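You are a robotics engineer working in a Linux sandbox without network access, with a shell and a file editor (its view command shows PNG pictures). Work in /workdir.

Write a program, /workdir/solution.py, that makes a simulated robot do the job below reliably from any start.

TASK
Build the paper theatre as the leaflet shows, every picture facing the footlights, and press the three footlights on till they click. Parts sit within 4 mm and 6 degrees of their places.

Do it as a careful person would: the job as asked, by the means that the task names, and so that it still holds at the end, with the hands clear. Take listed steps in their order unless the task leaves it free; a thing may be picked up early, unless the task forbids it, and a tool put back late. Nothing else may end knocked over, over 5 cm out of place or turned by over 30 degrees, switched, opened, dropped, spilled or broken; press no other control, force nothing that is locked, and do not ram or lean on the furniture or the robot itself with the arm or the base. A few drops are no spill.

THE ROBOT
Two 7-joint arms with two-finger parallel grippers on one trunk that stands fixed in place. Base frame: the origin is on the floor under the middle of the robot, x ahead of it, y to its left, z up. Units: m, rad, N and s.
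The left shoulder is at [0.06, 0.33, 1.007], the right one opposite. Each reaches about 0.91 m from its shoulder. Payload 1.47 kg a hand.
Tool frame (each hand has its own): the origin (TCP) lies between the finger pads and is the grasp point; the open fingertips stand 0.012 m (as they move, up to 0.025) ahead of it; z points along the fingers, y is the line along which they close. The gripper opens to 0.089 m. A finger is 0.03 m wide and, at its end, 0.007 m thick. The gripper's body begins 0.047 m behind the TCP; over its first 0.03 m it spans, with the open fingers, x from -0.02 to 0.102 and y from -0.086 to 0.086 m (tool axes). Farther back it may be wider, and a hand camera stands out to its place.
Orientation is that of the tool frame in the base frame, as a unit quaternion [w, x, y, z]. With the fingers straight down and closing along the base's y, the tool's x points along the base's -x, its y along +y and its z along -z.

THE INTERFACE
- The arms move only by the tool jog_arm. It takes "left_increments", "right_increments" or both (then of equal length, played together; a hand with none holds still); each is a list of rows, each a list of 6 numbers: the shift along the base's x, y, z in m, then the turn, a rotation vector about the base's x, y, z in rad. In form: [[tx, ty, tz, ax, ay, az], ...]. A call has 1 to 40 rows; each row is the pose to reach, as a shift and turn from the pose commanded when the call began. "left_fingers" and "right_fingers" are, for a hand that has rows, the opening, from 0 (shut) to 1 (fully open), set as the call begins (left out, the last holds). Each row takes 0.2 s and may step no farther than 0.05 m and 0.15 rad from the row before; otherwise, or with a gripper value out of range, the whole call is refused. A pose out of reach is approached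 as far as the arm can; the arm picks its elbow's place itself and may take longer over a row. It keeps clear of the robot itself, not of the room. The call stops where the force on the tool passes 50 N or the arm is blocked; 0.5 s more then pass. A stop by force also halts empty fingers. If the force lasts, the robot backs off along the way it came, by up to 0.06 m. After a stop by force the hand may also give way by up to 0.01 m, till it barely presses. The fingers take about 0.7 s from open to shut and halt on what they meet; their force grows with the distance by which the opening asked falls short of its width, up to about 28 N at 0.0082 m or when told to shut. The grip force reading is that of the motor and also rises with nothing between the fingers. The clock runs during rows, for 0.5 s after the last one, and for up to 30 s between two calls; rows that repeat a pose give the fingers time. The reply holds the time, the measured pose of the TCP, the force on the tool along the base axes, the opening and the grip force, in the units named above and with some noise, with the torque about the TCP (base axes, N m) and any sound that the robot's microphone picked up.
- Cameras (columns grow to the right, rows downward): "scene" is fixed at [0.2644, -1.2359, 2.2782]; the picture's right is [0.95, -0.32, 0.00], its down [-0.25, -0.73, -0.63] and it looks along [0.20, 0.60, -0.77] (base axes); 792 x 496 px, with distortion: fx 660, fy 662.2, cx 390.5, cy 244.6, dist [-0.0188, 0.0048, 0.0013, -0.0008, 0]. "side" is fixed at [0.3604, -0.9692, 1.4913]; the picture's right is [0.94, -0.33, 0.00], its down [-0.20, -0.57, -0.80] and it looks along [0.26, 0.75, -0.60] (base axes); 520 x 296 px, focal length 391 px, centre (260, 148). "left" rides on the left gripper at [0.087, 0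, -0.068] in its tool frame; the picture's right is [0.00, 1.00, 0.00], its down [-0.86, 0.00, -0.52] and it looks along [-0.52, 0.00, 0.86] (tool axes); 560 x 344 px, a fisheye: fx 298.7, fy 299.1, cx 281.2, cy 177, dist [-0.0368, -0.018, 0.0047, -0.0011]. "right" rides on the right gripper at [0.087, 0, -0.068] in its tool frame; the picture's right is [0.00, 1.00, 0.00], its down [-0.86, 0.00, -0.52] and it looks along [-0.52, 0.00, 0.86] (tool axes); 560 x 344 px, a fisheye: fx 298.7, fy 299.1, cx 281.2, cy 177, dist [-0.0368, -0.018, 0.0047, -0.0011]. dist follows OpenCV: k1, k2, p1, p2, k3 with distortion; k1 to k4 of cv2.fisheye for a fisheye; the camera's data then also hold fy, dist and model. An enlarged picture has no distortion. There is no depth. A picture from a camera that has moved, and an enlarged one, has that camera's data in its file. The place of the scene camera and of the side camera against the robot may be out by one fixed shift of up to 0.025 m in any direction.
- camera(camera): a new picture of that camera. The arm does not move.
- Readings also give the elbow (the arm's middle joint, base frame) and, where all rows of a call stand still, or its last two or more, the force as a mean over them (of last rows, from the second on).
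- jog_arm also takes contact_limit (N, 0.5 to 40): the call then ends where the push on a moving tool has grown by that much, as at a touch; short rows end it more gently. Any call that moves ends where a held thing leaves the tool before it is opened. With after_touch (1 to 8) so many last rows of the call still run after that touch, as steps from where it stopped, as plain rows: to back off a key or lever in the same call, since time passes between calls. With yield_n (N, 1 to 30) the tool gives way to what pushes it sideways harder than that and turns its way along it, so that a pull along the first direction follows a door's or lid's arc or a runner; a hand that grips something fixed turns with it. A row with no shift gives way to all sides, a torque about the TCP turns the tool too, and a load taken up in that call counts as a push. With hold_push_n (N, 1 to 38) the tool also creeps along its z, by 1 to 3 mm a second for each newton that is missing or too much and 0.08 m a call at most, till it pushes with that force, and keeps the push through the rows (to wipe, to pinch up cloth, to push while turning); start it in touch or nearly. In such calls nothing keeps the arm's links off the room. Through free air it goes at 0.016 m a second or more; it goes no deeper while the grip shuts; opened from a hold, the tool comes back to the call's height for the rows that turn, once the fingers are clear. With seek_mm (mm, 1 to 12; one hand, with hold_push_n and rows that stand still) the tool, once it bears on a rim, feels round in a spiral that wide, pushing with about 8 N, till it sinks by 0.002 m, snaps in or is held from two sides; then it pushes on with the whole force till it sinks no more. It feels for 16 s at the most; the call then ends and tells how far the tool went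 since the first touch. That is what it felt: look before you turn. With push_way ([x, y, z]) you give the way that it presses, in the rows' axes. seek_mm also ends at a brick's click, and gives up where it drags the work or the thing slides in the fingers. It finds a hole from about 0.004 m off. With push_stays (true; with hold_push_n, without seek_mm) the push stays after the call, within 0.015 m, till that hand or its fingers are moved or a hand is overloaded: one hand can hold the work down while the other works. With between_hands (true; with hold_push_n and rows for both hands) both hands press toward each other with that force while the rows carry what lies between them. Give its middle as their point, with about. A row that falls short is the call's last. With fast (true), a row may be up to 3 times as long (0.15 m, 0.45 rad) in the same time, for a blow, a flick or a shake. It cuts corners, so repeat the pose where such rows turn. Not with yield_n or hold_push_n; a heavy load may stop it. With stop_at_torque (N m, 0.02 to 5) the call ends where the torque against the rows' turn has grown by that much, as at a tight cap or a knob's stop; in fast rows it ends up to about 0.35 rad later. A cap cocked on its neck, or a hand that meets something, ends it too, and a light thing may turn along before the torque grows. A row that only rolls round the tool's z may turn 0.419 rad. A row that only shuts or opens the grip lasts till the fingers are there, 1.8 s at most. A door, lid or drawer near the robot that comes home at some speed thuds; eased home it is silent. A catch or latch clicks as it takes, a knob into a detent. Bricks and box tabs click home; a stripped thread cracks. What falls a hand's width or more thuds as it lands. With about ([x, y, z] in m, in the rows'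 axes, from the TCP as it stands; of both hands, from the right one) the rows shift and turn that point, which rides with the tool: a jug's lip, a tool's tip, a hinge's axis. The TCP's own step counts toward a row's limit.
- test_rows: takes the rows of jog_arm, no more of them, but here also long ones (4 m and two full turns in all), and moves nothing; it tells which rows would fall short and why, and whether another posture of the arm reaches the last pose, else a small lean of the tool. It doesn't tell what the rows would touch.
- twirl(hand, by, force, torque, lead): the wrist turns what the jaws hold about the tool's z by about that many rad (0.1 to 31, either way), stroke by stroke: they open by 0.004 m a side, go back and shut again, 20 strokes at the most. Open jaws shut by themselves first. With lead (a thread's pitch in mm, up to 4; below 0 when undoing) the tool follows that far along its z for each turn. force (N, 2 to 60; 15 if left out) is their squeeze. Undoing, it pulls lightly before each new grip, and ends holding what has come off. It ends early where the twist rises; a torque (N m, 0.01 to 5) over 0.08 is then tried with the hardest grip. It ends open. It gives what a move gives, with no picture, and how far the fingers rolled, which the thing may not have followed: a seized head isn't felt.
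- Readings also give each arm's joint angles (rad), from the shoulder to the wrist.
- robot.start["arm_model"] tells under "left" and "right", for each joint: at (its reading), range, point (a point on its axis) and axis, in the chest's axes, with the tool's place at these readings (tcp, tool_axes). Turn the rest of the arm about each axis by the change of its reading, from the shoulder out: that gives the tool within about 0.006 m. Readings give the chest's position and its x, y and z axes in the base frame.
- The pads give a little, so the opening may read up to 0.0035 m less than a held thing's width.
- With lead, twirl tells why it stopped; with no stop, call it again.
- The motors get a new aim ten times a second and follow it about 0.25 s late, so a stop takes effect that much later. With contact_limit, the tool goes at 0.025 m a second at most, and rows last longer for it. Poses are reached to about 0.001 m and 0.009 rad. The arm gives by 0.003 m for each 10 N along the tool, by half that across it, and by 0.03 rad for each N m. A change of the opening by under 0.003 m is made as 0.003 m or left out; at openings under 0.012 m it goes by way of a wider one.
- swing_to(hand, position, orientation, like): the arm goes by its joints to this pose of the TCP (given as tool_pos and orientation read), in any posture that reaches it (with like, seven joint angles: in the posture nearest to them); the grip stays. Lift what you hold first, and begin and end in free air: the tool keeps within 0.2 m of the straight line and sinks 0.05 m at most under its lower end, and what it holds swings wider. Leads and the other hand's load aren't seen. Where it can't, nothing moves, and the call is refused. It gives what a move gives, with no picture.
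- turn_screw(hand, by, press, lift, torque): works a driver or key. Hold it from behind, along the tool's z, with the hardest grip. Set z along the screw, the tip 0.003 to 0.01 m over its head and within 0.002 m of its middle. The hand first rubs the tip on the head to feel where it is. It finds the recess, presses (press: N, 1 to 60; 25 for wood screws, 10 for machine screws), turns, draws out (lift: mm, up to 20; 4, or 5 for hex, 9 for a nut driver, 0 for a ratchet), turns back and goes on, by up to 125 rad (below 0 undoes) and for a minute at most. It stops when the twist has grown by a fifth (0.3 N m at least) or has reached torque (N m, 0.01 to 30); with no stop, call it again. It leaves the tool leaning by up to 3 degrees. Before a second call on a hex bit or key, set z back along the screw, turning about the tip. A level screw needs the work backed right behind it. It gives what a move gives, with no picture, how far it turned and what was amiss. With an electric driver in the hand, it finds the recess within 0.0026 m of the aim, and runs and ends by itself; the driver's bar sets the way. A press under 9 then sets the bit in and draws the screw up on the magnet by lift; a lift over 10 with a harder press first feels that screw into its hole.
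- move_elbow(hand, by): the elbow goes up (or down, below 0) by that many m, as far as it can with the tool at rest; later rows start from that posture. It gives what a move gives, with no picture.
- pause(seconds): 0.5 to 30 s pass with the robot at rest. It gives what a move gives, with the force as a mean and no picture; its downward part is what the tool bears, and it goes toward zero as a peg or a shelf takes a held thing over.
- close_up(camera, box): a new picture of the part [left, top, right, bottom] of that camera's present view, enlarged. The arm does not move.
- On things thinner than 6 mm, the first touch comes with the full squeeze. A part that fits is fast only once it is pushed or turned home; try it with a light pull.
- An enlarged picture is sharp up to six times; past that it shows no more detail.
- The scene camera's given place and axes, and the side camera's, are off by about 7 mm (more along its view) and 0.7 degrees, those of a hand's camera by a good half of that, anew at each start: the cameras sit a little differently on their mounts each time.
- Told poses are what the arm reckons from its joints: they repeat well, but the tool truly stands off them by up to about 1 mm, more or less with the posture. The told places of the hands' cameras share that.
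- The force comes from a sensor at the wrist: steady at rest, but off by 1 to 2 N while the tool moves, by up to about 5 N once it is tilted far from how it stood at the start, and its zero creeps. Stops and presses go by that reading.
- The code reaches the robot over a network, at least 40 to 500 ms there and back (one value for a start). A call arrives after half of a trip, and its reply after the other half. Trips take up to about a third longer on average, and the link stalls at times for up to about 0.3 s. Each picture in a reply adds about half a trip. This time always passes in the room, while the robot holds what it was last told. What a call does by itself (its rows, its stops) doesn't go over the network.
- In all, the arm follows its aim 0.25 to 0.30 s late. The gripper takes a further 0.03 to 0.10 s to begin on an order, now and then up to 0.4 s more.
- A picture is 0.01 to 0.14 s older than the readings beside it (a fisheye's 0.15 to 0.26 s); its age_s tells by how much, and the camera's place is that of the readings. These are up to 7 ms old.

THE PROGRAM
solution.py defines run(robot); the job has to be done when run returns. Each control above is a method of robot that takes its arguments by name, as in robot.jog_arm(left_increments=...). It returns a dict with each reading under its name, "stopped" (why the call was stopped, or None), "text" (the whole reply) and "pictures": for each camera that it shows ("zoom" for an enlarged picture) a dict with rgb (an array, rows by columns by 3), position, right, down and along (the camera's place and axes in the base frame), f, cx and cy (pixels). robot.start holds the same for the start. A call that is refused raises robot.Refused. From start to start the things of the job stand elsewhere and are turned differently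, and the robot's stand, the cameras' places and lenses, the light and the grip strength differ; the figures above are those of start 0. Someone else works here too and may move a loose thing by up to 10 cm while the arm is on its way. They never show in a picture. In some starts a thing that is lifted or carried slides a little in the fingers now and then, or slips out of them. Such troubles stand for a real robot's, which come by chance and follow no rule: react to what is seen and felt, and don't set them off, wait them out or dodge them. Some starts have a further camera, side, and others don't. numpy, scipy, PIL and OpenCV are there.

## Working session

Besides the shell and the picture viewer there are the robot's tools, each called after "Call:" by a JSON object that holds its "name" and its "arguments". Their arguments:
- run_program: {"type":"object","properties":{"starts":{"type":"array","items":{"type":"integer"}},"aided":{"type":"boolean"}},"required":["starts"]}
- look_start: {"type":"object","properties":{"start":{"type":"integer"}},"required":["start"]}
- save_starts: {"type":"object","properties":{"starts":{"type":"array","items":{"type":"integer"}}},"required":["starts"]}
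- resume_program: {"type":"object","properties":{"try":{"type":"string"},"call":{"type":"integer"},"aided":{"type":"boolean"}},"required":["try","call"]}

Start 0 reads:
clock: 0.0
left_tool_pos: [0.4396, 0.1448, 1.0571]
left_orientation: [0.0, 0.001, 1.0, 0.0]
left_wrist_force: [0.0, 0.0, 0.0]
left_torque: [0.0, 0.0, 0.0]
left_grip_width: 0.0887
left_gripper_force: 0.0
left_joint angles: [0.726, -0.199, -0.244, 1.988, -0.051, 1.347, -2.646]
left_elbow: [0.0621, 0.345, 1.3039]
right_tool_pos: [0.3032, -0.6483, 1.0673]
right_orientation: [0.0, 0.002, 1.0, 0.0]
right_wrist_force: [0.0, 0.0, 0.0]
right_torque: [0.0, 0.0, 0.0]
right_grip_width: 0.0887
right_gripper_force: 0.1
right_joint angles: [-0.461, -0.291, -0.393, 2.03, -0.112, 1.384, 2.328]
right_elbow: [0.017, -0.331, 1.302]
chest position: [-0.0001, 0.0, 1.0071]
chest axes: [[1.0, 0.0004, 0.0], [-0.0004, 1.0, 0.0], [0.0, 0.0, 1.0]]
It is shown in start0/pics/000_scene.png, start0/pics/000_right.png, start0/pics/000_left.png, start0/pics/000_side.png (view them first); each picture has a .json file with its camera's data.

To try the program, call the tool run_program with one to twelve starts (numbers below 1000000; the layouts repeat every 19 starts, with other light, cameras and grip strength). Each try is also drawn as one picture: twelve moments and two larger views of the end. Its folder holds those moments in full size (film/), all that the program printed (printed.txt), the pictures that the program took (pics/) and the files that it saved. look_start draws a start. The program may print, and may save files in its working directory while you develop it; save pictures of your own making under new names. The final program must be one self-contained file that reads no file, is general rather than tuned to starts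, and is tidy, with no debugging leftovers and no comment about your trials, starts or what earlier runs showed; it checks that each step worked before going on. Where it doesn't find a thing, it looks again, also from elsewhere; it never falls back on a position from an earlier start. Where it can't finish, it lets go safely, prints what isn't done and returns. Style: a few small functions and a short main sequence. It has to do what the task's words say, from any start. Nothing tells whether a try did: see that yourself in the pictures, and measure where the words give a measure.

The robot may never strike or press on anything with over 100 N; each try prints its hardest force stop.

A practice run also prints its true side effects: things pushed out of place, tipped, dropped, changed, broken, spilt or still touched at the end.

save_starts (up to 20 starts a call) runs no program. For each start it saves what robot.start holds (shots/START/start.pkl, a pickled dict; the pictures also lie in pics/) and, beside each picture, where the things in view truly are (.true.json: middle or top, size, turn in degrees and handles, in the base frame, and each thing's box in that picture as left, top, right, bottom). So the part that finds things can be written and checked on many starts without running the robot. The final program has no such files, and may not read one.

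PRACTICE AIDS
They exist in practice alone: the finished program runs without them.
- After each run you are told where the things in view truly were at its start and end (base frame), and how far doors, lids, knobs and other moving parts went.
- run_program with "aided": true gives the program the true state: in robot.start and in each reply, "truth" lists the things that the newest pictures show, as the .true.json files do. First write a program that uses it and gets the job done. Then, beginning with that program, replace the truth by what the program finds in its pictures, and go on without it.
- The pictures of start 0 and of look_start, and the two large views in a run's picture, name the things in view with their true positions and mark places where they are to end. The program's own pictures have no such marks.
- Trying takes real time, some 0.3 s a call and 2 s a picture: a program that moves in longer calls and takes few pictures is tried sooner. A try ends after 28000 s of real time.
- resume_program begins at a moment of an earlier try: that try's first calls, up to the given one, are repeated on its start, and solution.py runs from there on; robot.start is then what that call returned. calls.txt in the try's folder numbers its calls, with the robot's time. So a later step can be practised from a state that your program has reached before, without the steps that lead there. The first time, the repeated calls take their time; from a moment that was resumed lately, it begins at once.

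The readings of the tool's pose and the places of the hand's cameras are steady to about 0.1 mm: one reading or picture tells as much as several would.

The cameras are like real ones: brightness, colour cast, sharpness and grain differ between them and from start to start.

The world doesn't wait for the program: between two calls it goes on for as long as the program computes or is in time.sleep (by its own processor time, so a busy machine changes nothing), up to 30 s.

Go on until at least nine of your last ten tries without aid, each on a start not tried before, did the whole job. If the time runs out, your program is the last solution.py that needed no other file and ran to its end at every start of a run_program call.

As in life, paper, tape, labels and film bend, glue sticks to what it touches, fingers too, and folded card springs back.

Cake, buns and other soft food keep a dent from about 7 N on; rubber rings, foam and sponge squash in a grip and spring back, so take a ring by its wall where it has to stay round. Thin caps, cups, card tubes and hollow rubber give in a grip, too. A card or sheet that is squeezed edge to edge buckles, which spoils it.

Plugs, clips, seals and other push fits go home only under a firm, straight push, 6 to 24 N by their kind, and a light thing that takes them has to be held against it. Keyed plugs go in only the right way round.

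```bash
cd /workdir; ls -laR . | head -60; cat start0/pics/*.json; nproc; free -g; python3 -c "import cv2, numpy, scipy; print(cv2.__version__, numpy.__version__, scipy.__version__)"
```

```text
.:
total 16
drwxr-xr-x  4 agent agent 4096 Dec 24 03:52 .
drwxr-xr-x 22 root  root  4096 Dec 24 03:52 ..
drwxr-xr-x  2 agent agent 4096 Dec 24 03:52 pics
drwxr-xr-x  3 agent agent 4096 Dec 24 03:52 start0

./pics:
total 8
drwxr-xr-x 2 agent agent 4096 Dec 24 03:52 .
drwxr-xr-x 4 agent agent 4096 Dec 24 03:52 ..

./start0:
total 12
drwxr-xr-x 3 agent agent 4096 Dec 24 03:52 .
drwxr-xr-x 4 agent agent 4096 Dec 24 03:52 ..
drwxr-xr-x 2 agent agent 4096 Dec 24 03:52 pics

./start0/pics:
total 1356
drwxr-xr-x 2 agent agent   4096 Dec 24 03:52 .
drwxr-xr-x 3 agent agent   4096 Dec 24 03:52 ..
-rw-r--r-- 1 agent agent    273 Jan  1  1970 000_left.json
-rw-r--r-- 1 agent agent 295208 Jan  1  1970 000_left.png
-rw-r--r-- 1 agent agent    271 Jan  1  1970 000_right.json
-rw-r--r-- 1 agent agent 252712 Jan  1  1970 000_right.png
-rw-r--r-- 1 agent agent    278 Jan  1  1970 000_scene.json
-rw-r--r-- 1 agent agent 552411 Jan  1  1970 000_scene.png
-rw-r--r-- 1 agent agent    199 Jan  1  1970 000_side.json
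-rw-r--r-- 1 agent agent 254118 Jan  1  1970 000_side.png
{"position": [0.3531, 0.1453, 1.1252], "right": [0.0029, 1.0, 0.0004], "down": [0.8558, -0.0026, 0.5173], "along": [0.5173, -0.0012, -0.8558], "f": 298.7, "cx": 281.2, "cy": 177.0, "fy": 299.1, "dist": [-0.0368, -0.018, 0.0047, -0.0011], "model": "fisheye", "age_s": 0.245}{"position": [0.2174, -0.647, 1.1347], "right": [0.0043, 1.0, 0.0002], "down": [0.8559, -0.0037, 0.5171], "along": [0.5171, -0.002, -0.856], "f": 298.7, "cx": 281.2, "cy": 177.0, "fy": 299.1, "dist": [-0.0368, -0.018, 0.0047, -0.0011], "model": "fisheye", "age_s": 0.246}{"position": [0.2644, -1.2359, 2.2782], "right": [0.9464, -0.3231, 0.0], "down": [-0.2503, -0.7332, -0.6323], "along": [0.2043, 0.5984, -0.7747], "f": 660.0, "cx": 390.5, "cy": 244.6, "fy": 662.2, "dist": [-0.0188, 0.0048, 0.0013, -0.0008, 0], "model": "radial", "age_s": 0.101}{"position": [0.3604, -0.9692, 1.4913], "right": [0.9434, -0.3316, 0.0], "down": [-0.2006, -0.5706, -0.7964], "along": [0.2641, 0.7513, -0.6048], "f": 391.0, "cx": 260.0, "cy": 148.0, "age_s": 0.126}2
               total        used        free      shared  buff/cache   available
Mem:               3           0           3           0           0           3
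Swap:              0           0           0
4.12.0 2.3.5 1.16.1
```

View /workdir/start0/pics/000_scene.png

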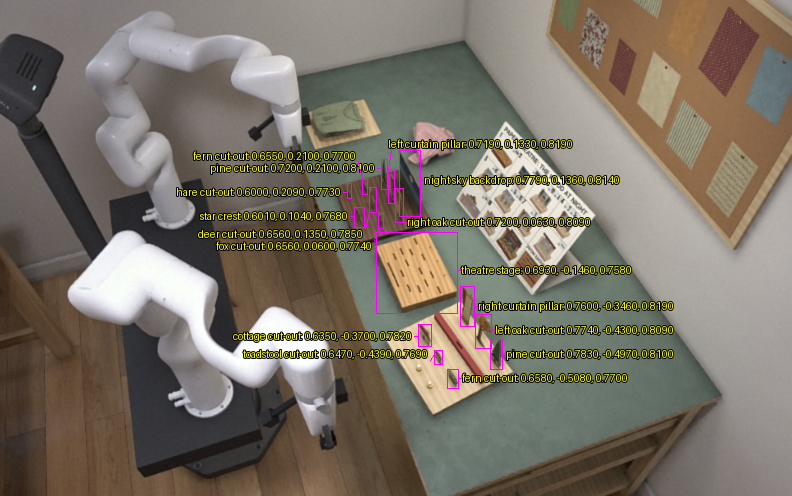

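View /workdir/start0/pics/000_side.png

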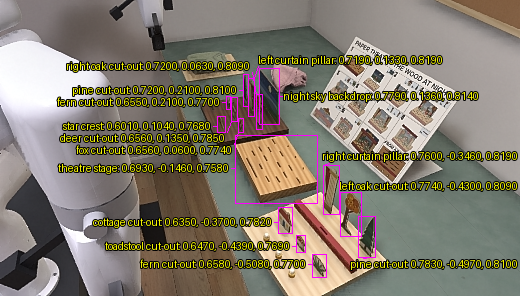

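View /workdir/start0/pics/000_left.png

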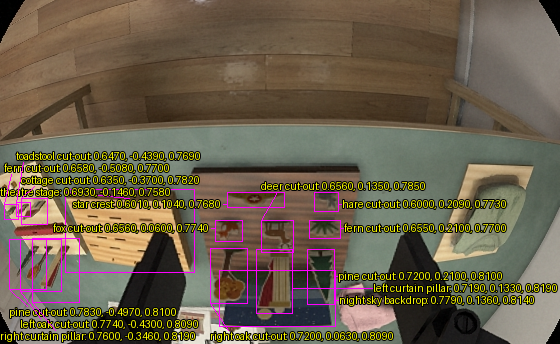

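View /workdir/start0/pics/000_right.png

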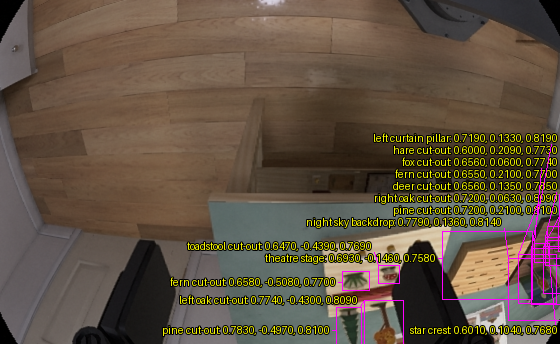

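Call:
{"name": "save_starts", "arguments": {"starts": [0,1,2,3,4,5,6,7,8,9,10,11,12,13,14,15,16,17,18]}}

```text
shots/0: start.pkl, pics/000_scene.true.json, pics/000_right.true.json, pics/000_left.true.json, pics/000_side.true.json
shots/1: start.pkl, pics/000_scene.true.json, pics/000_right.true.json, pics/000_left.true.json, pics/000_side.true.json
shots/2: start.pkl, pics/000_scene.true.json, pics/000_right.true.json, pics/000_left.true.json, pics/000_side.true.json
shots/3: start.pkl, pics/000_scene.true.json, pics/000_right.true.json, pics/000_left.true.json, pics/000_side.true.json
shots/4: start.pkl, pics/000_scene.true.json, pics/000_right.true.json, pics/000_left.true.json, pics/000_side.true.json
shots/5: start.pkl, pics/000_scene.true.json, pics/000_right.true.json, pics/000_left.true.json, pics/000_side.true.json
shots/6: start.pkl, pics/000_scene.true.json, pics/000_right.true.json, pics/000_left.true.json, pics/000_side.true.json
shots/7: start.pkl, pics/000_scene.true.json, pics/000_right.true.json, pics/000_left.true.json, pics/000_side.true.json
shots/8: start.pkl, pics/000_scene.true.json, pics/000_right.true.json, pics/000_left.true.json, pics/000_side.true.json
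shots/9: start.pkl, pics/000_scene.true.json, pics/000_right.true.json, pics/000_left.true.json, pics/000_side.true.json
shots/10: start.pkl, pics/000_scene.true.json, pics/000_right.true.json, pics/000_left.true.json, pics/000_side.true.json
shots/11: start.pkl, pics/000_scene.true.json, pics/000_right.true.json, pics/000_left.true.json, pics/000_side.true.json
shots/12: start.pkl, pics/000_scene.true.json, pics/000_right.true.json, pics/000_left.true.json, pics/000_side.true.json
shots/13: start.pkl, pics/000_scene.true.json, pics/000_right.true.json, pics/000_left.true.json, pics/000_side.true.json
shots/14: start.pkl, pics/000_scene.true.json, pics/000_right.true.json, pics/000_left.true.json, pics/000_side.true.json
shots/15: start.pkl, pics/000_scene.true.json, pics/000_right.true.json, pics/000_left.true.json, pics/000_side.true.json
shots/16: start.pkl, pics/000_scene.true.json, pics/000_right.true.json, pics/000_left.true.json, pics/000_side.true.json
shots/17: start.pkl, pics/000_scene.true.json, pics/000_right.true.json, pics/000_left.true.json, pics/000_side.true.json
shots/18: start.pkl, pics/000_scene.true.json, pics/000_right.true.json, pics/000_left.true.json, pics/000_side.true.json
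```

```bash
cd /workdir; ls -la shots/0 shots/0/pics; cat shots/0/pics/000_scene.true.json; echo; python3 -c "
import pickle
d=pickle.load(open('shots/0/start.pkl','rb'))
for k,v in d.items():
    if k!='pictures': print(k, v)
for k,v in d['pictures'].items():
    print(k,{a:(b if a!='rgb' else b.shape) for a,b in v.items()})
"
```

```text
shots/0:
total 2748
drwxr-xr-x  3 agent agent    4096 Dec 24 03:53 .
drwxr-xr-x 21 agent agent    4096 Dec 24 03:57 ..
drwxr-xr-x  2 agent agent    4096 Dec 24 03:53 pics
-rw-r--r--  1 agent agent 2801493 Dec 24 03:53 start.pkl

shots/0/pics:
total 1308
drwxr-xr-x 2 agent agent   4096 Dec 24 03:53 .
drwxr-xr-x 3 agent agent   4096 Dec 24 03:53 ..
-rw-r--r-- 1 agent agent    273 Jan  1  1970 000_left.json
-rw-r--r-- 1 agent agent 280731 Jan  1  1970 000_left.png
-rw-r--r-- 1 agent agent   2817 Jan  1  1970 000_left.true.json
-rw-r--r-- 1 agent agent    271 Jan  1  1970 000_right.json
-rw-r--r-- 1 agent agent 234243 Jan  1  1970 000_right.png
-rw-r--r-- 1 agent agent   2774 Jan  1  1970 000_right.true.json
-rw-r--r-- 1 agent agent    278 Jan  1  1970 000_scene.json
-rw-r--r-- 1 agent agent 542526 Jan  1  1970 000_scene.png
-rw-r--r-- 1 agent agent   2832 Jan  1  1970 000_scene.true.json
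-rw-r--r-- 1 agent agent    199 Jan  1  1970 000_side.json
-rw-r--r-- 1 agent agent 232249 Jan  1  1970 000_side.png
-rw-r--r-- 1 agent agent   2797 Jan  1  1970 000_side.true.json
{"time_s": 0.0, "things": [{"name": "theatre stage", "centre": [0.693, -0.146, 0.758], "size": [0.23, 0.164, 0.036], "yaw": 90.0, "tilt": 0, "foot_top_z": [0.74, 0.776], "box": [376, 232, 457, 313]}, {"name": "night sky backdrop", "centre": [0.779, 0.136, 0.814], "size": [0.176, 0.003, 0.138], "yaw": -90.0, "tilt": 2, "foot_top_z": [0.745, 0.883], "box": [399, 150, 420, 216]}, {"name": "pine cut-out", "centre": [0.72, 0.21, 0.81], "size": [0.045, 0.003, 0.129], "yaw": -90.0, "tilt": 0, "foot_top_z": [0.746, 0.874], "box": [381, 159, 387, 189]}, {"name": "pine cut-out", "centre": [0.783, -0.497, 0.81], "size": [0.045, 0.003, 0.129], "yaw": -80.0, "tilt": 0, "foot_top_z": [0.746, 0.874], "box": [490, 339, 502, 369]}, {"name": "cottage cut-out", "centre": [0.635, -0.37, 0.782], "size": [0.059, 0.003, 0.073], "yaw": -80.0, "tilt": 0, "foot_top_z": [0.745, 0.818], "box": [418, 324, 431, 346]}, {"name": "left oak cut-out", "centre": [0.774, -0.43, 0.809], "size": [0.05, 0.003, 0.128], "yaw": -80.0, "tilt": 2, "foot_top_z": [0.745, 0.873], "box": [475, 314, 491, 348]}, {"name": "right oak cut-out", "centre": [0.72, 0.063, 0.809], "size": [0.05, 0.003, 0.128], "yaw": -90.0, "tilt": 2, "foot_top_z": [0.745, 0.873], "box": [395, 188, 403, 222]}, {"name": "deer cut-out", "centre": [0.656, 0.135, 0.785], "size": [0.048, 0.003, 0.079], "yaw": -90.0, "tilt": 0, "foot_top_z": [0.746, 0.825], "box": [369, 187, 376, 212]}, {"name": "fern cut-out", "centre": [0.655, 0.21, 0.77], "size": [0.047, 0.003, 0.049], "yaw": -90.0, "tilt": 0, "foot_top_z": [0.746, 0.795], "box": [362, 179, 367, 194]}, {"name": "fern cut-out",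 "centre": [0.658, -0.508, 0.77], "size": [0.047, 0.003, 0.049], "yaw": -80.0, "tilt": 0, "foot_top_z": [0.746, 0.795], "box": [447, 369, 458, 388]}, {"name": "fox cut-out", "centre": [0.656, 0.06, 0.774], "size": [0.041, 0.003, 0.057], "yaw": -90.0, "tilt": 0, "foot_top_z": [0.745, 0.802], "box": [378, 213, 383, 228]}, {"name": "toadstool cut-out", "centre": [0.647, -0.439, 0.769], "size": [0.033, 0.003, 0.047], "yaw": -80.0, "tilt": 0, "foot_top_z": [0.745, 0.792], "box": [434, 350, 442, 364]}, {"name": "hare cut-out", "centre": [0.6, 0.209, 0.773], "size": [0.035, 0.003, 0.055], "yaw": -90.0, "tilt": 0, "foot_top_z": [0.745, 0.8], "box": [347, 183, 351, 198]}, {"name": "left curtain pillar", "centre": [0.719, 0.133, 0.819], "size": [0.048, 0.003, 0.147], "yaw": -90.0, "tilt": 2, "foot_top_z": [0.746, 0.892], "box": [388, 169, 394, 203]}, {"name": "right curtain pillar", "centre": [0.76, -0.346, 0.819], "size": [0.048, 0.003, 0.147], "yaw": -80.0, "tilt": 2, "foot_top_z": [0.746, 0.892], "box": [460, 286, 474, 326]}, {"name": "star crest", "centre": [0.601, 0.104, 0.768], "size": [0.087, 0.003, 0.045], "yaw": -90.0, "tilt": 0, "foot_top_z": [0.746, 0.79], "box": [354, 207, 364, 227]}]}
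stopped None
text clock: 0.0
left_tool_pos: [0.4396, 0.1448, 1.0571]
left_orientation: [0.0, 0.001, 1.0, 0.0]
left_wrist_force: [0.0, 0.0, 0.0]
left_torque: [0.0, 0.0, 0.0]
left_grip_width: 0.0887
left_gripper_force: 0.0
left_joint angles: [0.726, -0.199, -0.244, 1.988, -0.051, 1.347, -2.646]
left_elbow: [0.0621, 0.345, 1.3039]
right_tool_pos: [0.3032, -0.6483, 1.0673]
right_orientation: [0.0, 0.002, 1.0, 0.0]
right_wrist_force: [0.0, 0.0, 0.0]
right_torque: [0.0, 0.0, 0.0]
right_grip_width: 0.0887
right_gripper_force: 0.1
right_joint angles: [-0.461, -0.291, -0.393, 2.03, -0.112, 1.384, 2.328]
right_elbow: [0.017, -0.331, 1.302]
chest position: [-0.0001, 0.0, 1.0071]
chest axes: [[1.0, 0.0004, 0.0], [-0.0004, 1.0, 0.0], [0.0, 0.0, 1.0]]
clock 0.0
left_tool_pos [0.4396, 0.1448, 1.0571]
left_orientation [0.0, 0.001, 1.0, 0.0]
left_wrist_force [0.0, 0.0, 0.0]
left_torque [0.0, 0.0, 0.0]
left_grip_width 0.0887
left_gripper_force 0.0
left_joint angles [0.726, -0.199, -0.244, 1.988, -0.051, 1.347, -2.646]
left_elbow [0.0621, 0.345, 1.3039]
right_tool_pos [0.3032, -0.6483, 1.0673]
right_orientation [0.0, 0.002, 1.0, 0.0]
right_wrist_force [0.0, 0.0, 0.0]
right_torque [0.0, 0.0, 0.0]
right_grip_width 0.0887
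right_gripper_force 0.1
right_joint angles [-0.461, -0.291, -0.393, 2.03, -0.112, 1.384, 2.328]
right_elbow [0.017, -0.331, 1.302]
chest position [-0.0001, 0.0, 1.0071]
chest axes [[1.0, 0.0004, 0.0], [-0.0004, 1.0, 0.0], [0.0, 0.0, 1.0]]
arm_model {'left': {'at': [0.72606, -0.19949, -0.24435, 1.98793, -0.04992, 1.34757, -2.64609], 'range': [[-3.05433, 3.05433], [-2.02458, 2.05949], [-3.05433, 3.05433], [-0.05236, 3.15905], [-3.05433, 3.05433], [-1.65806, 3.10669], [-3.05433, 3.05433]], 'point': [[0.06, 0.33, 0.0], [0.06, 0.33, 0.0], [0.0166, 0.3686, 0.2872], [0.0623, 0.3449, 0.2973], [0.3727, 0.1807, 0.297], [0.3727, 0.1807, 0.297], [0.4396, 0.1445, 0.2]], 'axis': [[0.0, 0.0, -1.0], [0.664, 0.7478, 0.0], [0.1482, -0.1316, -0.9802], [0.467, 0.883, -0.0479], [-0.8571, 0.4653, 0.2212], [0.4773, 0.8788, 0.0007], [-0.0005, -0.0006, 1.0]], 'slides': [False, False, False, False, False, False, False], 'tcp': [0.4397, 0.1446, 0.0502], 'tool_axes': [[-1.0, 0.0021, -0.0005], [0.0021, 1.0, 0.0006], [0.0005, 0.0006, -1.0]]}, 'right': {'at': [-0.46112, -0.29199, -0.392, 2.02895, -0.1117, 1.3844, 2.3274], 'range': [[-3.05433, 3.05433], [-2.02458, 2.05949], [-3.05433, 3.05433], [-0.05236, 3.15905], [-3.05433, 3.05433], [-1.65806, 3.10669], [-3.05433, 3.05433]], 'point': [[0.06, -0.33, 0.0], [0.06, -0.33, 0.0], [-0.0155, -0.2925, 0.2806], [0.0172, -0.3311, 0.2946], [0.2509, -0.5929, 0.3068], [0.2509, -0.5929, 0.3068], [0.3029, -0.6483, 0.2099]], 'axis': [[0.0, 0.0, 1.0], [0.445, 0.8955, 0.0], [-0.2577, 0.1281, 0.9577], [0.7389, 0.6648, 0.11], [0.6723, -0.7167, -0.1851], [0.7294, 0.6841, 0.0005], [0.0005, 0.0002, -1.0]], 'slides': [False, False, False, False, False, False, False], 'tcp': [0.303, -0.6483, 0.0601], 'tool_axes': [[-1.0, 0.0032, -0.0005], [0.0032, 1.0, 0.0002], [0.0005, 0.0002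, -1.0]]}}
scene {'position': array([ 0.2644, -1.2359,  2.2782]), 'right': array([ 0.9464, -0.3231,  0.    ]), 'down': array([-0.2503, -0.7332, -0.6323]), 'along': array([ 0.2043,  0.5984, -0.7747]), 'f': 660.0, 'cx': 390.5, 'cy': 244.6, 'fy': 662.2, 'dist': array([-0.0188,  0.0048,  0.0013, -0.0008,  0.    ]), 'model': 'radial', 'age_s': 0.101, 'rgb': (496, 792, 3)}
right {'position': array([ 0.2174, -0.647 ,  1.1347]), 'right': array([4.3e-03, 1.0e+00, 2.0e-04]), 'down': array([ 0.8559, -0.0037,  0.5171]), 'along': array([ 0.5171, -0.002 , -0.856 ]), 'f': 298.7, 'cx': 281.2, 'cy': 177.0, 'fy': 299.1, 'dist': array([-0.0368, -0.018 ,  0.0047, -0.0011]), 'model': 'fisheye', 'age_s': 0.246, 'rgb': (344, 560, 3)}
left {'position': array([0.3531, 0.1453, 1.1252]), 'right': array([2.9e-03, 1.0e+00, 4.0e-04]), 'down': array([ 0.8558, -0.0026,  0.5173]), 'along': array([ 0.5173, -0.0012, -0.8558]), 'f': 298.7, 'cx': 281.2, 'cy': 177.0, 'fy': 299.1, 'dist': array([-0.0368, -0.018 ,  0.0047, -0.0011]), 'model': 'fisheye', 'age_s': 0.245, 'rgb': (344, 560, 3)}
side {'position': array([ 0.3604, -0.9692,  1.4913]), 'right': array([ 0.9434, -0.3316,  0.    ]), 'down': array([-0.2006, -0.5706, -0.7964]), 'along': array([ 0.2641,  0.7513, -0.6048]), 'f': 391.0, 'cx': 260.0, 'cy': 148.0, 'age_s': 0.126, 'rgb': (296, 520, 3)}
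```

```bash
cd /workdir; python3 -c "
import json,pickle
for s in range(19):
    d=json.load(open(f'shots/{s}/pics/000_scene.true.json'))
    st=pickle.load(open(f'shots/{s}/start.pkl','rb'))
    print('START',s, st['left_tool_pos'],st['right_tool_pos'],st['chest position'],st['chest axes'][0], list(st['pictures']), st['pictures']['scene']['position'], st['pictures']['scene']['rgb'].shape)
    for t in d['things']:
        print('   ',t['name'],t['centre'],t['size'],t['yaw'],t['tilt'],t['foot_top_z'])
" > all.txt; head -120 all.txt; grep START all.txt; grep stage all.txt
```

```text
START 0 [0.4396, 0.1448, 1.0571] [0.3032, -0.6483, 1.0673] [-0.0001, 0.0, 1.0071] [1.0, 0.0004, 0.0] ['scene', 'right', 'left', 'side'] [ 0.2644 -1.2359  2.2782] (496, 792, 3)
    theatre stage [0.693, -0.146, 0.758] [0.23, 0.164, 0.036] 90.0 0 [0.74, 0.776]
    night sky backdrop [0.779, 0.136, 0.814] [0.176, 0.003, 0.138] -90.0 2 [0.745, 0.883]
    pine cut-out [0.72, 0.21, 0.81] [0.045, 0.003, 0.129] -90.0 0 [0.746, 0.874]
    pine cut-out [0.783, -0.497, 0.81] [0.045, 0.003, 0.129] -80.0 0 [0.746, 0.874]
    cottage cut-out [0.635, -0.37, 0.782] [0.059, 0.003, 0.073] -80.0 0 [0.745, 0.818]
    left oak cut-out [0.774, -0.43, 0.809] [0.05, 0.003, 0.128] -80.0 2 [0.745, 0.873]
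    right oak cut-out [0.72, 0.063, 0.809] [0.05, 0.003, 0.128] -90.0 2 [0.745, 0.873]
    deer cut-out [0.656, 0.135, 0.785] [0.048, 0.003, 0.079] -90.0 0 [0.746, 0.825]
    fern cut-out [0.655, 0.21, 0.77] [0.047, 0.003, 0.049] -90.0 0 [0.746, 0.795]
    fern cut-out [0.658, -0.508, 0.77] [0.047, 0.003, 0.049] -80.0 0 [0.746, 0.795]
    fox cut-out [0.656, 0.06, 0.774] [0.041, 0.003, 0.057] -90.0 0 [0.745, 0.802]
    toadstool cut-out [0.647, -0.439, 0.769] [0.033, 0.003, 0.047] -80.0 0 [0.745, 0.792]
    hare cut-out [0.6, 0.209, 0.773] [0.035, 0.003, 0.055] -90.0 0 [0.745, 0.8]
    left curtain pillar [0.719, 0.133, 0.819] [0.048, 0.003, 0.147] -90.0 2 [0.746, 0.892]
    right curtain pillar [0.76, -0.346, 0.819] [0.048, 0.003, 0.147] -80.0 2 [0.746, 0.892]
    star crest [0.601, 0.104, 0.768] [0.087, 0.003, 0.045] -90.0 0 [0.746, 0.79]
START 1 [0.4357, 0.1562, 1.0594] [0.4778, -0.3385, 0.988] [0.0001, -0.0, 1.0068] [1.0, 0.0004, 0.0] ['scene', 'right', 'left', 'side'] [0.4808 0.5374 1.5873] (496, 792, 3)
    theatre stage [0.665, -0.128, 0.758] [0.23, 0.164, 0.036] 88.0 0 [0.74, 0.776]
    night sky backdrop [0.768, 0.135, 0.814] [0.176, 0.003, 0.138] -90.0 2 [0.745, 0.883]
    pine cut-out [0.71, 0.21, 0.81] [0.045, 0.003, 0.129] -90.0 0 [0.746, 0.874]
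    pine cut-out [0.788, -0.469, 0.81] [0.045, 0.003, 0.129] -83.0 0 [0.746, 0.874]
    cottage cut-out [0.645, -0.336, 0.782] [0.059, 0.003, 0.073] -83.0 0 [0.745, 0.818]
    left oak cut-out [0.781, -0.401, 0.809] [0.05, 0.003, 0.128] -83.0 2 [0.745, 0.873]
    right oak cut-out [0.708, 0.063, 0.809] [0.05, 0.003, 0.128] -90.0 2 [0.745, 0.873]
    deer cut-out [0.645, 0.136, 0.785] [0.048, 0.003, 0.079] -90.0 0 [0.746, 0.825]
    fern cut-out [0.645, 0.21, 0.77] [0.047, 0.003, 0.049] -90.0 0 [0.746, 0.795]
    fern cut-out [0.663, -0.475, 0.77] [0.047, 0.003, 0.049] -83.0 0 [0.746, 0.795]
    fox cut-out [0.645, 0.06, 0.774] [0.041, 0.003, 0.057] -90.0 0 [0.745, 0.802]
    toadstool cut-out [0.654, -0.405, 0.769] [0.033, 0.003, 0.047] -83.0 0 [0.745, 0.792]
    hare cut-out [0.59, 0.21, 0.773] [0.035, 0.003, 0.055] -90.0 0 [0.745, 0.8]
    left curtain pillar [0.708, 0.133, 0.819] [0.048, 0.003, 0.147] -90.0 2 [0.746, 0.892]
    right curtain pillar [0.771, -0.317, 0.819] [0.048, 0.003, 0.147] -83.0 2 [0.746, 0.892]
    star crest [0.59, 0.105, 0.768] [0.087, 0.003, 0.045] -90.0 0 [0.746, 0.79]
START 2 [0.3858, 0.0664, 1.0911] [0.4392, -0.3653, 1.0865] [-0.0001, 0.0001, 1.0071] [1.0, 0.0, 0.0] ['scene', 'right', 'left', 'side'] [0.4491 0.5113 1.4776] (496, 792, 3)
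    theatre stage [0.643, -0.194, 0.758] [0.23, 0.164, 0.036] -13.0 0 [0.74, 0.776]
    night sky backdrop [0.718, 0.085, 0.814] [0.176, 0.003, 0.138] -90.0 2 [0.745, 0.883]
    pine cut-out [0.66, 0.16, 0.81] [0.045, 0.003, 0.129] -90.0 0 [0.746, 0.874]
    pine cut-out [0.723, -0.571, 0.81] [0.045, 0.003, 0.129] -91.0 0 [0.746, 0.874]
    cottage cut-out [0.602, -0.418, 0.782] [0.059, 0.003, 0.073] -91.0 0 [0.745, 0.818]
    left oak cut-out [0.727, -0.503, 0.809] [0.05, 0.003, 0.128] -91.0 2 [0.745, 0.873]
    right oak cut-out [0.658, 0.012, 0.809] [0.05, 0.003, 0.128] -90.0 2 [0.745, 0.873]
    deer cut-out [0.595, 0.086, 0.785] [0.048, 0.003, 0.079] -90.0 0 [0.746, 0.825]
    fern cut-out [0.595, 0.16, 0.77] [0.047, 0.003, 0.049] -90.0 0 [0.746, 0.795]
    fern cut-out [0.598, -0.558, 0.77] [0.047, 0.003, 0.049] -91.0 0 [0.746, 0.795]
    fox cut-out [0.595, 0.01, 0.774] [0.041, 0.003, 0.057] -90.0 0 [0.745, 0.802]
    toadstool cut-out [0.6, -0.488, 0.769] [0.033, 0.003, 0.047] -91.0 0 [0.745, 0.792]
    hare cut-out [0.54, 0.16, 0.773] [0.035, 0.003, 0.055] -90.0 0 [0.745, 0.8]
    left curtain pillar [0.658, 0.083, 0.819] [0.048, 0.003, 0.147] -90.0 2 [0.746, 0.892]
    right curtain pillar [0.729, -0.418, 0.819] [0.048, 0.003, 0.147] -91.0 2 [0.746, 0.892]
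    star crest [0.54, 0.055, 0.768] [0.087, 0.003, 0.045] -90.0 0 [0.746, 0.79]
START 3 [0.3948, 0.5496, 1.0731] [0.3877, -0.2532, 1.0961] [0.0, 0.0001, 1.007] [1.0, 0.0004, 0.0] ['scene', 'right', 'left', 'side'] [ 0.3471 -0.8029  1.5005] (496, 792, 3)
    theatre stage [0.662, -0.15, 0.758] [0.23, 0.164, 0.036] -85.0 0 [0.74, 0.776]
    night sky backdrop [0.768, 0.135, 0.814] [0.176, 0.003, 0.138] -90.0 2 [0.745, 0.883]
    pine cut-out [0.71, 0.21, 0.81] [0.045, 0.003, 0.129] -90.0 0 [0.746, 0.874]
    pine cut-out [0.781, -0.502, 0.81] [0.045, 0.003, 0.129] -85.0 0 [0.746, 0.874]
    cottage cut-out [0.644, -0.363, 0.782] [0.059, 0.003, 0.073] -85.0 0 [0.745, 0.818]
    left oak cut-out [0.777, -0.434, 0.809] [0.05, 0.003, 0.128] -85.0 2 [0.745, 0.873]
    right oak cut-out [0.708, 0.063, 0.809] [0.05, 0.003, 0.128] -90.0 2 [0.745, 0.873]
    deer cut-out [0.645, 0.136, 0.785] [0.048, 0.003, 0.079] -90.0 0 [0.746, 0.825]
    fern cut-out [0.645, 0.21, 0.77] [0.047, 0.003, 0.049] -90.0 0 [0.746, 0.795]
    fern cut-out [0.655, -0.502, 0.77] [0.047, 0.003, 0.049] -85.0 0 [0.746, 0.795]
    fox cut-out [0.645, 0.06, 0.774] [0.041, 0.003, 0.057] -90.0 0 [0.745, 0.802]
    toadstool cut-out [0.65, -0.433, 0.769] [0.033, 0.003, 0.047] -85.0 0 [0.745, 0.792]
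    hare cut-out [0.59, 0.21, 0.773] [0.035, 0.003, 0.055] -90.0 0 [0.745, 0.8]
    left curtain pillar [0.708, 0.133, 0.819] [0.048, 0.003, 0.147] -90.0 2 [0.746, 0.892]
    right curtain pillar [0.77, -0.35, 0.819] [0.048, 0.003, 0.147] -85.0 2 [0.746, 0.892]
    star crest [0.59, 0.105, 0.768] [0.087, 0.003, 0.045] -90.0 0 [0.746, 0.79]
START 4 [0.4493, 0.1093, 0.9874] [0.2837, -0.6622, 1.0917] [0.0, 0.0, 1.007] [1.0, 0.0004, 0.0] ['scene', 'right', 'left', 'side'] [ 0.438  -0.8689  1.6537] (496, 792, 3)
    theatre stage [0.71, -0.186, 0.758] [0.23, 0.164, 0.036] -85.0 0 [0.74, 0.776]
    night sky backdrop [0.768, 0.085, 0.814] [0.176, 0.003, 0.138] -90.0 2 [0.745, 0.883]
    pine cut-out [0.71, 0.16, 0.81] [0.045, 0.003, 0.129] -90.0 0 [0.746, 0.874]
    pine cut-out [0.783, -0.554, 0.81] [0.045, 0.003, 0.129] -87.0 0 [0.746, 0.874]
    cottage cut-out [0.651, -0.41, 0.782] [0.059, 0.003, 0.073] -87.0 0 [0.745, 0.818]
    left oak cut-out [0.782, -0.486, 0.809] [0.05, 0.003, 0.128] -87.0 2 [0.745, 0.873]
    right oak cut-out [0.708, 0.013, 0.809] [0.05, 0.003, 0.128] -90.0 2 [0.745, 0.873]
    deer cut-out [0.645, 0.086, 0.785] [0.048, 0.003, 0.079] -90.0 0 [0.746, 0.825]
    fern cut-out [0.645, 0.16, 0.77] [0.047, 0.003, 0.049] -90.0 0 [0.746, 0.795]
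    fern cut-out [0.658, -0.55, 0.77] [0.047, 0.003, 0.049] -87.0 0 [0.746, 0.795]
    fox cut-out [0.645, 0.01, 0.774] [0.041, 0.003, 0.057] -90.0 0 [0.745, 0.802]
    toadstool cut-out [0.655, -0.48, 0.769] [0.033, 0.003, 0.047] -87.0 0 [0.745, 0.792]
    hare cut-out [0.59, 0.16, 0.773] [0.035, 0.003, 0.055] -90.0 0 [0.745, 0.8]
    left curtain pillar [0.708, 0.083, 0.819] [0.048, 0.003, 0.147] -90.0 2 [0.746, 0.892]
    right curtain pillar [0.778, -0.401, 0.819] [0.048, 0.003, 0.147] -87.0 2 [0.746, 0.892]
    star crest [0.59, 0.055, 0.768] [0.087, 0.003, 0.045] -90.0 0 [0.746, 0.79]
START 5 [0.428, 0.1757, 0.9998] [0.4143, -0.2062, 1.0811] [0.0, 0.0001, 1.0071] [1.0, 0.0004, 0.0] ['scene', 'right', 'left', 'side'] [0.5936 0.6672 1.5115] (496, 792, 3)
    theatre stage [0.652, -0.066, 0.758] [0.23, 0.164, 0.036] -6.0 0 [0.74, 0.776]
    night sky backdrop [0.768, 0.185, 0.814] [0.176, 0.003, 0.138] -90.0 2 [0.745, 0.883]
    pine cut-out [0.71, 0.26, 0.81] [0.045, 0.003, 0.129] -90.0 0 [0.746, 0.874]
    pine cut-out [0.77, -0.445, 0.81] [0.045, 0.003, 0.129] -90.0 0 [0.746, 0.874]
    cottage cut-out [0.645, -0.295, 0.782] [0.059, 0.003, 0.073] -90.0 0 [0.745, 0.818]
    left oak cut-out [0.772, -0.377, 0.809] [0.05, 0.003, 0.128] -90.0 2 [0.745, 0.873]
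    right oak cut-out [0.708, 0.113, 0.809] [0.05, 0.003, 0.128] -90.0 2 [0.745, 0.873]
    deer cut-out [0.645, 0.186, 0.785] [0.048, 0.003, 0.079] -90.0 0 [0.746, 0.825]
    fern cut-out [0.645, 0.26, 0.77] [0.047, 0.003, 0.049] -90.0 0 [0.746, 0.795]
    fern cut-out [0.645, -0.435, 0.77] [0.047, 0.003, 0.049] -90.0 0 [0.746, 0.795]
    fox cut-out [0.645, 0.11, 0.774] [0.041, 0.003, 0.057] -90.0 0 [0.745, 0.802]
    toadstool cut-out [0.645, -0.365, 0.769] [0.033, 0.003, 0.047] -90.0 0 [0.745, 0.792]
    hare cut-out [0.59, 0.26, 0.773] [0.035, 0.003, 0.055] -90.0 0 [0.745, 0.8]
    left curtain pillar [0.708, 0.183, 0.819] [0.048, 0.003, 0.147] -90.0 2 [0.746, 0.892]
    right curtain pillar [0.772, -0.292, 0.819] [0.048, 0.003, 0.147] -90.0 2 [0.746, 0.892]
    star crest [0.59, 0.155, 0.768] [0.087, 0.003, 0.045] -90.0 0 [0.746, 0.79]
START 6 [0.3371, 0.6191, 1.0875] [0.4474, -0.1176, 1.0453] [0.0001, 0.0001, 1.007] [1.0, 0.0, 0.0] ['scene', 'right', 'left', 'side'] [0.4085 0.7886 1.6708] (496, 792, 3)
    theatre stage [0.68, 0.003, 0.758] [0.23, 0.164, 0.036] 164.0 0 [0.74, 0.776]
    night sky backdrop [0.772, 0.279, 0.814] [0.176, 0.003, 0.138] -89.0 2 [0.745, 0.883]
    pine cut-out [0.713, 0.354, 0.81] [0.045, 0.003, 0.129] -89.0 0 [0.746, 0.874]
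    pine cut-out [0.771, -0.364, 0.81] [0.045, 0.003, 0.129] -94.0 0 [0.746, 0.874]
    cottage cut-out [0.657, -0.205, 0.782] [0.059, 0.003, 0.073] -94.0 0 [0.745, 0.818]
    left oak cut-out [0.778, -0.296, 0.809] [0.05, 0.003, 0.128] -94.0 2 [0.745, 0.873]
    right oak cut-out [0.713, 0.206, 0.809] [0.05, 0.003, 0.128] -89.0 2 [0.745, 0.873]
    deer cut-out [0.649, 0.278, 0.785] [0.048, 0.003, 0.079] -89.0 0 [0.746, 0.825]
    fern cut-out [0.648, 0.353, 0.77] [0.047, 0.003, 0.049] -89.0 0 [0.746, 0.795]
    fern cut-out [0.647, -0.345, 0.77] [0.047, 0.003, 0.049] -94.0 0 [0.746, 0.795]
    fox cut-out [0.65, 0.203, 0.774] [0.041, 0.003, 0.057] -89.0 0 [0.745, 0.802]
    toadstool cut-out [0.652, -0.275, 0.769] [0.033, 0.003, 0.047] -94.0 0 [0.745, 0.792]
    hare cut-out [0.593, 0.352, 0.773] [0.035, 0.003, 0.055] -89.0 0 [0.745, 0.8]
    left curtain pillar [0.712, 0.276, 0.819] [0.048, 0.003, 0.147] -89.0 2 [0.746, 0.892]
    right curtain pillar [0.784, -0.212, 0.819] [0.048, 0.003, 0.147] -94.0 2 [0.746, 0.892]
    star crest [0.594, 0.247, 0.768] [0.087, 0.003, 0.045] -89.0 0 [0.746, 0.79]
START 7 [0.3459, 0.61, 1.0099] [0.4465, -0.6722, 1.0397] [0.0, -0.0002, 1.0071] [1.0, 0.0004, 0.0] ['scene', 'right', 'left', 'side'] [0.3853 0.6822 1.7642] (496, 792, 3)
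START 0 [0.4396, 0.1448, 1.0571] [0.3032, -0.6483, 1.0673] [-0.0001, 0.0, 1.0071] [1.0, 0.0004, 0.0] ['scene', 'right', 'left', 'side'] [ 0.2644 -1.2359  2.2782] (496, 792, 3)
START 1 [0.4357, 0.1562, 1.0594] [0.4778, -0.3385, 0.988] [0.0001, -0.0, 1.0068] [1.0, 0.0004, 0.0] ['scene', 'right', 'left', 'side'] [0.4808 0.5374 1.5873] (496, 792, 3)
START 2 [0.3858, 0.0664, 1.0911] [0.4392, -0.3653, 1.0865] [-0.0001, 0.0001, 1.0071] [1.0, 0.0, 0.0] ['scene', 'right', 'left', 'side'] [0.4491 0.5113 1.4776] (496, 792, 3)
START 3 [0.3948, 0.5496, 1.0731] [0.3877, -0.2532, 1.0961] [0.0, 0.0001, 1.007] [1.0, 0.0004, 0.0] ['scene', 'right', 'left', 'side'] [ 0.3471 -0.8029  1.5005] (496, 792, 3)
START 4 [0.4493, 0.1093, 0.9874] [0.2837, -0.6622, 1.0917] [0.0, 0.0, 1.007] [1.0, 0.0004, 0.0] ['scene', 'right', 'left', 'side'] [ 0.438  -0.8689  1.6537] (496, 792, 3)
START 5 [0.428, 0.1757, 0.9998] [0.4143, -0.2062, 1.0811] [0.0, 0.0001, 1.0071] [1.0, 0.0004, 0.0] ['scene', 'right', 'left', 'side'] [0.5936 0.6672 1.5115] (496, 792, 3)
START 6 [0.3371, 0.6191, 1.0875] [0.4474, -0.1176, 1.0453] [0.0001, 0.0001, 1.007] [1.0, 0.0, 0.0] ['scene', 'right', 'left', 'side'] [0.4085 0.7886 1.6708] (496, 792, 3)
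START 7 [0.3459, 0.61, 1.0099] [0.4465, -0.6722, 1.0397] [0.0, -0.0002, 1.0071] [1.0, 0.0004, 0.0] ['scene', 'right', 'left', 'side'] [0.3853 0.6822 1.7642] (496, 792, 3)
START 8 [0.4409, 0.1393, 0.9953] [0.4534, -0.2785, 1.0199] [-0.0002, 0.0001, 1.0072] [1.0, 0.0004, 0.0] ['scene', 'right', 'left', 'side'] [0.5014 0.5792 1.5773] (496, 792, 3)
START 9 [0.4508, 0.211, 1.056] [0.4354, -0.1562, 1.0246] [0.0001, 0.0002, 1.0071] [1.0, 0.0004, 0.0] ['scene', 'right', 'left', 'side'] [ 0.4067 -0.6941  1.4864] (496, 792, 3)
START 10 [0.4612, 0.0412, 1.0187] [0.4154, -0.3933, 1.0461] [-0.0001, 0.0, 1.007] [1.0, 0.0004, 0.0] ['scene', 'right', 'left', 'side'] [0.453  0.3442 1.6327] (496, 792, 3)
START 11 [0.4364, 0.1543, 0.9943] [0.4382, -0.1476, 1.0185] [-0.0001, -0.0001, 1.0069] [1.0, 0.0004, 0.0] ['scene', 'right', 'left', 'side'] [0.5542 0.5338 1.6516] (496, 792, 3)
START 12 [0.4413, 0.1401, 1.0602] [0.3325, -0.6234, 1.0327] [-0.0001, 0.0, 1.0069] [1.0, 0.0004, 0.0] ['scene', 'right', 'left', 'side'] [ 0.3644 -0.8347  1.591 ] (496, 792, 3)
START 13 [0.3904, 0.0345, 1.0971] [0.4633, -0.3787, 1.0605] [-0.0, -0.0, 1.0068] [1.0, 0.0, 0.0] ['scene', 'right', 'left', 'side'] [0.4669 0.3963 1.6583] (496, 792, 3)
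START 14 [0.4348, 0.1583, 1.0347] [0.4506, -0.2319, 1.0855] [0.0001, -0.0, 1.007] [1.0, 0.0004, 0.0] ['scene', 'right', 'left', 'side'] [0.3009 0.6327 1.9203] (496, 792, 3)
START 15 [0.4669, 0.6469, 1.0143] [0.3944, -0.2422, 1.0959] [-0.0, -0.0001, 1.0069] [1.0, 0.0004, 0.0] ['scene', 'right', 'left', 'side'] [ 0.4987 -1.0389  1.6896] (496, 792, 3)
START 16 [0.3714, 0.1249, 1.0844] [0.4044, -0.2252, 1.0692] [-0.0, -0.0, 1.0069] [1.0, 0.0004, 0.0] ['scene', 'right', 'left', 'side'] [ 0.6702 -0.7783  1.3985] (496, 792, 3)
START 17 [0.3672, 0.1363, 1.0876] [0.541, -0.2783, 0.9862] [-0.0, -0.0, 1.0069] [1.0, 0.0004, 0.0] ['scene', 'right', 'left', 'side'] [0.4006 0.4906 1.5616] (496, 792, 3)
START 18 [0.4401, 0.1443, 1.0099] [0.4409, -0.2375, 1.0959] [-0.0001, -0.0001, 1.0069] [1.0, 0.0004, 0.0] ['scene', 'right', 'left', 'side'] [ 0.4522 -0.8465  1.437 ] (496, 792, 3)
    theatre stage [0.693, -0.146, 0.758] [0.23, 0.164, 0.036] 90.0 0 [0.74, 0.776]
    theatre stage [0.665, -0.128, 0.758] [0.23, 0.164, 0.036] 88.0 0 [0.74, 0.776]
    theatre stage [0.643, -0.194, 0.758] [0.23, 0.164, 0.036] -13.0 0 [0.74, 0.776]
    theatre stage [0.662, -0.15, 0.758] [0.23, 0.164, 0.036] -85.0 0 [0.74, 0.776]
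    theatre stage [0.71, -0.186, 0.758] [0.23, 0.164, 0.036] -85.0 0 [0.74, 0.776]
    theatre stage [0.652, -0.066, 0.758] [0.23, 0.164, 0.036] -6.0 0 [0.74, 0.776]
    theatre stage [0.68, 0.003, 0.758] [0.23, 0.164, 0.036] 164.0 0 [0.74, 0.776]
    theatre stage [0.66, -0.004, 0.758] [0.23, 0.164, 0.036] -173.0 0 [0.74, 0.776]
    theatre stage [0.551, -0.098, 0.758] [0.23, 0.164, 0.036] -93.0 0 [0.74, 0.776]
    theatre stage [0.672, -0.048, 0.758] [0.23, 0.164, 0.036] -86.0 0 [0.74, 0.776]
    theatre stage [0.62, -0.203, 0.758] [0.23, 0.164, 0.036] -3.0 0 [0.74, 0.776]
    theatre stage [0.619, -0.046, 0.758] [0.23, 0.164, 0.036] -94.0 0 [0.74, 0.776]
    theatre stage [0.656, -0.086, 0.758] [0.23, 0.164, 0.036] 164.0 0 [0.74, 0.776]
    theatre stage [0.603, -0.222, 0.758] [0.23, 0.164, 0.036] 9.0 0 [0.74, 0.776]
    theatre stage [0.619, -0.091, 0.758] [0.23, 0.164, 0.036] -97.0 0 [0.74, 0.776]
    theatre stage [0.701, -0.103, 0.758] [0.23, 0.164, 0.036] -89.0 0 [0.74, 0.776]
    theatre stage [0.635, -0.036, 0.758] [0.23, 0.164, 0.036] 15.0 0 [0.74, 0.776]
    theatre stage [0.58, -0.097, 0.758] [0.23, 0.164, 0.036] -96.0 0 [0.74, 0.776]
    theatre stage [0.651, -0.131, 0.758] [0.23, 0.164, 0.036] -93.0 0 [0.74, 0.776]
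```

```bash
cd /workdir; mkdir -p v; python3 -c "
from PIL import Image
for k in range(5):
    W=Image.new('RGB',(792*2,496*2))
    for i in range(4):
        s=k*4+i
        if s<19: W.paste(Image.open(f'shots/{s}/pics/000_scene.png'),((i%2)*792,(i//2)*496))
    W.save(f'v/sc{k}.png')
"
```

```text
(no output)
```

View /workdir/v/sc0.png

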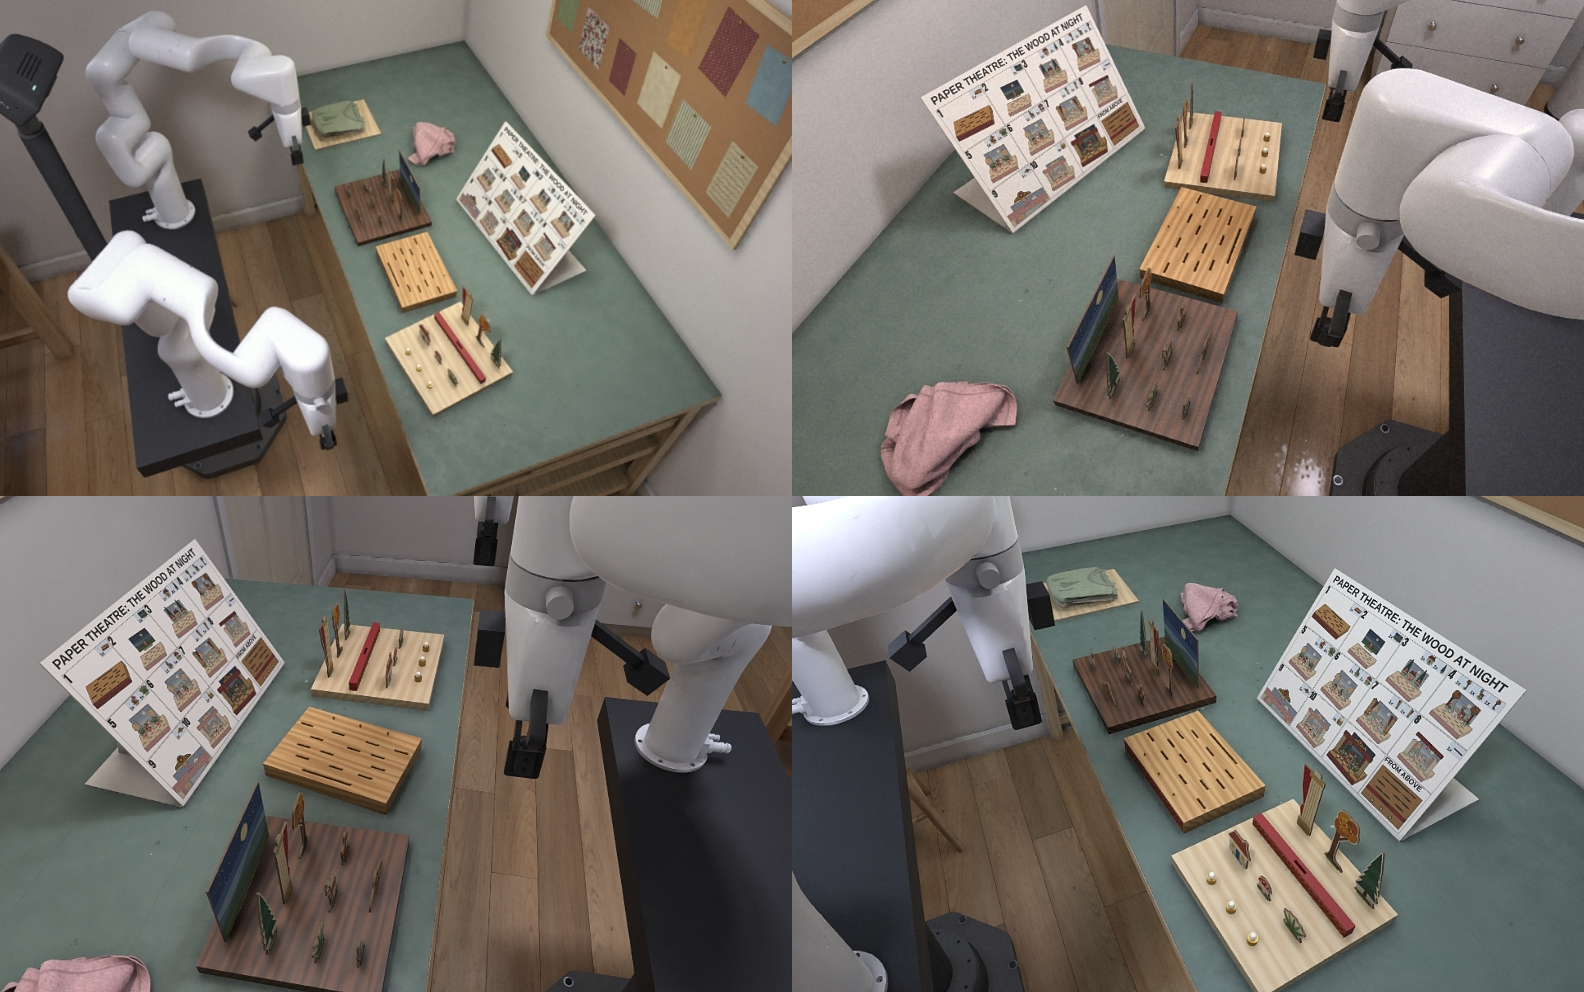

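```bash
cd /workdir; cat > /tmp/g.py <<'E'
import pickle,numpy as np,cv2
st=pickle.load(open('shots/3/start.pkl','rb'))
p=st['pictures']['scene']
def ray(p,u,v):
    x=(u-p['cx'])/p['f'];y=(v-p['cy'])/p['f']
    return p['right']*x+p['down']*y+p['along']
for u,v in [(1258-792,706-496),(1402-792,840-496)]:
    r=ray(p,u,v);print(p['position']+r*(0.74-p['position'][2])/r[2])
E
python3 /tmp/g.py
cat > solution.py <<'E'
import numpy as np, pickle
from scipy.spatial.transform import Rotation as R

def rot(q): return R.from_quat([q[1],q[2],q[3],q[0]])
def run(robot):
    st=robot.start
    pos={h:np.array(st[h+'_tool_pos']) for h in ('left','right')}
    ori={h:rot(st[h+'_orientation']) for h in ('left','right')}
    def go(h,p,o):
        d=np.array(p)-pos[h]; a=(o*ori[h].inv()).as_rotvec()
        n=int(max(np.linalg.norm(d)/0.04,np.linalg.norm(a)/0.12))+1
        rows=[list(np.r_[d,a]*(i+1)/n) for i in range(n)]
        r=robot.jog_arm(**{h+'_increments':rows})
        print(r['text'], list(r['pictures']), list(r))
        pos[h]=np.array(p);ori[h]=o
        return r
    down=rot([0,0,1,0])
    go('right',[0.72,-0.15,1.02],R.from_rotvec([0,-0.45,0])*down)
    r=robot.camera(camera='right'); print(r['text'])
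    for b in ([100,20,460,330],[100,20,290,180],[270,20,460,180],[100,170,290,330],[270,170,460,330]):
        r=robot.close_up(camera='right',box=b); print(r['text'],{k:(v if k!='rgb' else v.shape) for k,v in r['pictures']['zoom'].items()})
    r=robot.close_up(camera='scene',box=[460,60,740,350])
    r=robot.close_up(camera='scene',box=[320,200,490,350])
    r=robot.close_up(camera='scene',box=[370,260,620,496])
E
```

```text
[ 0.87372034 -0.01915792  0.74      ]
[ 0.91870648 -0.42988999  0.74      ]
```

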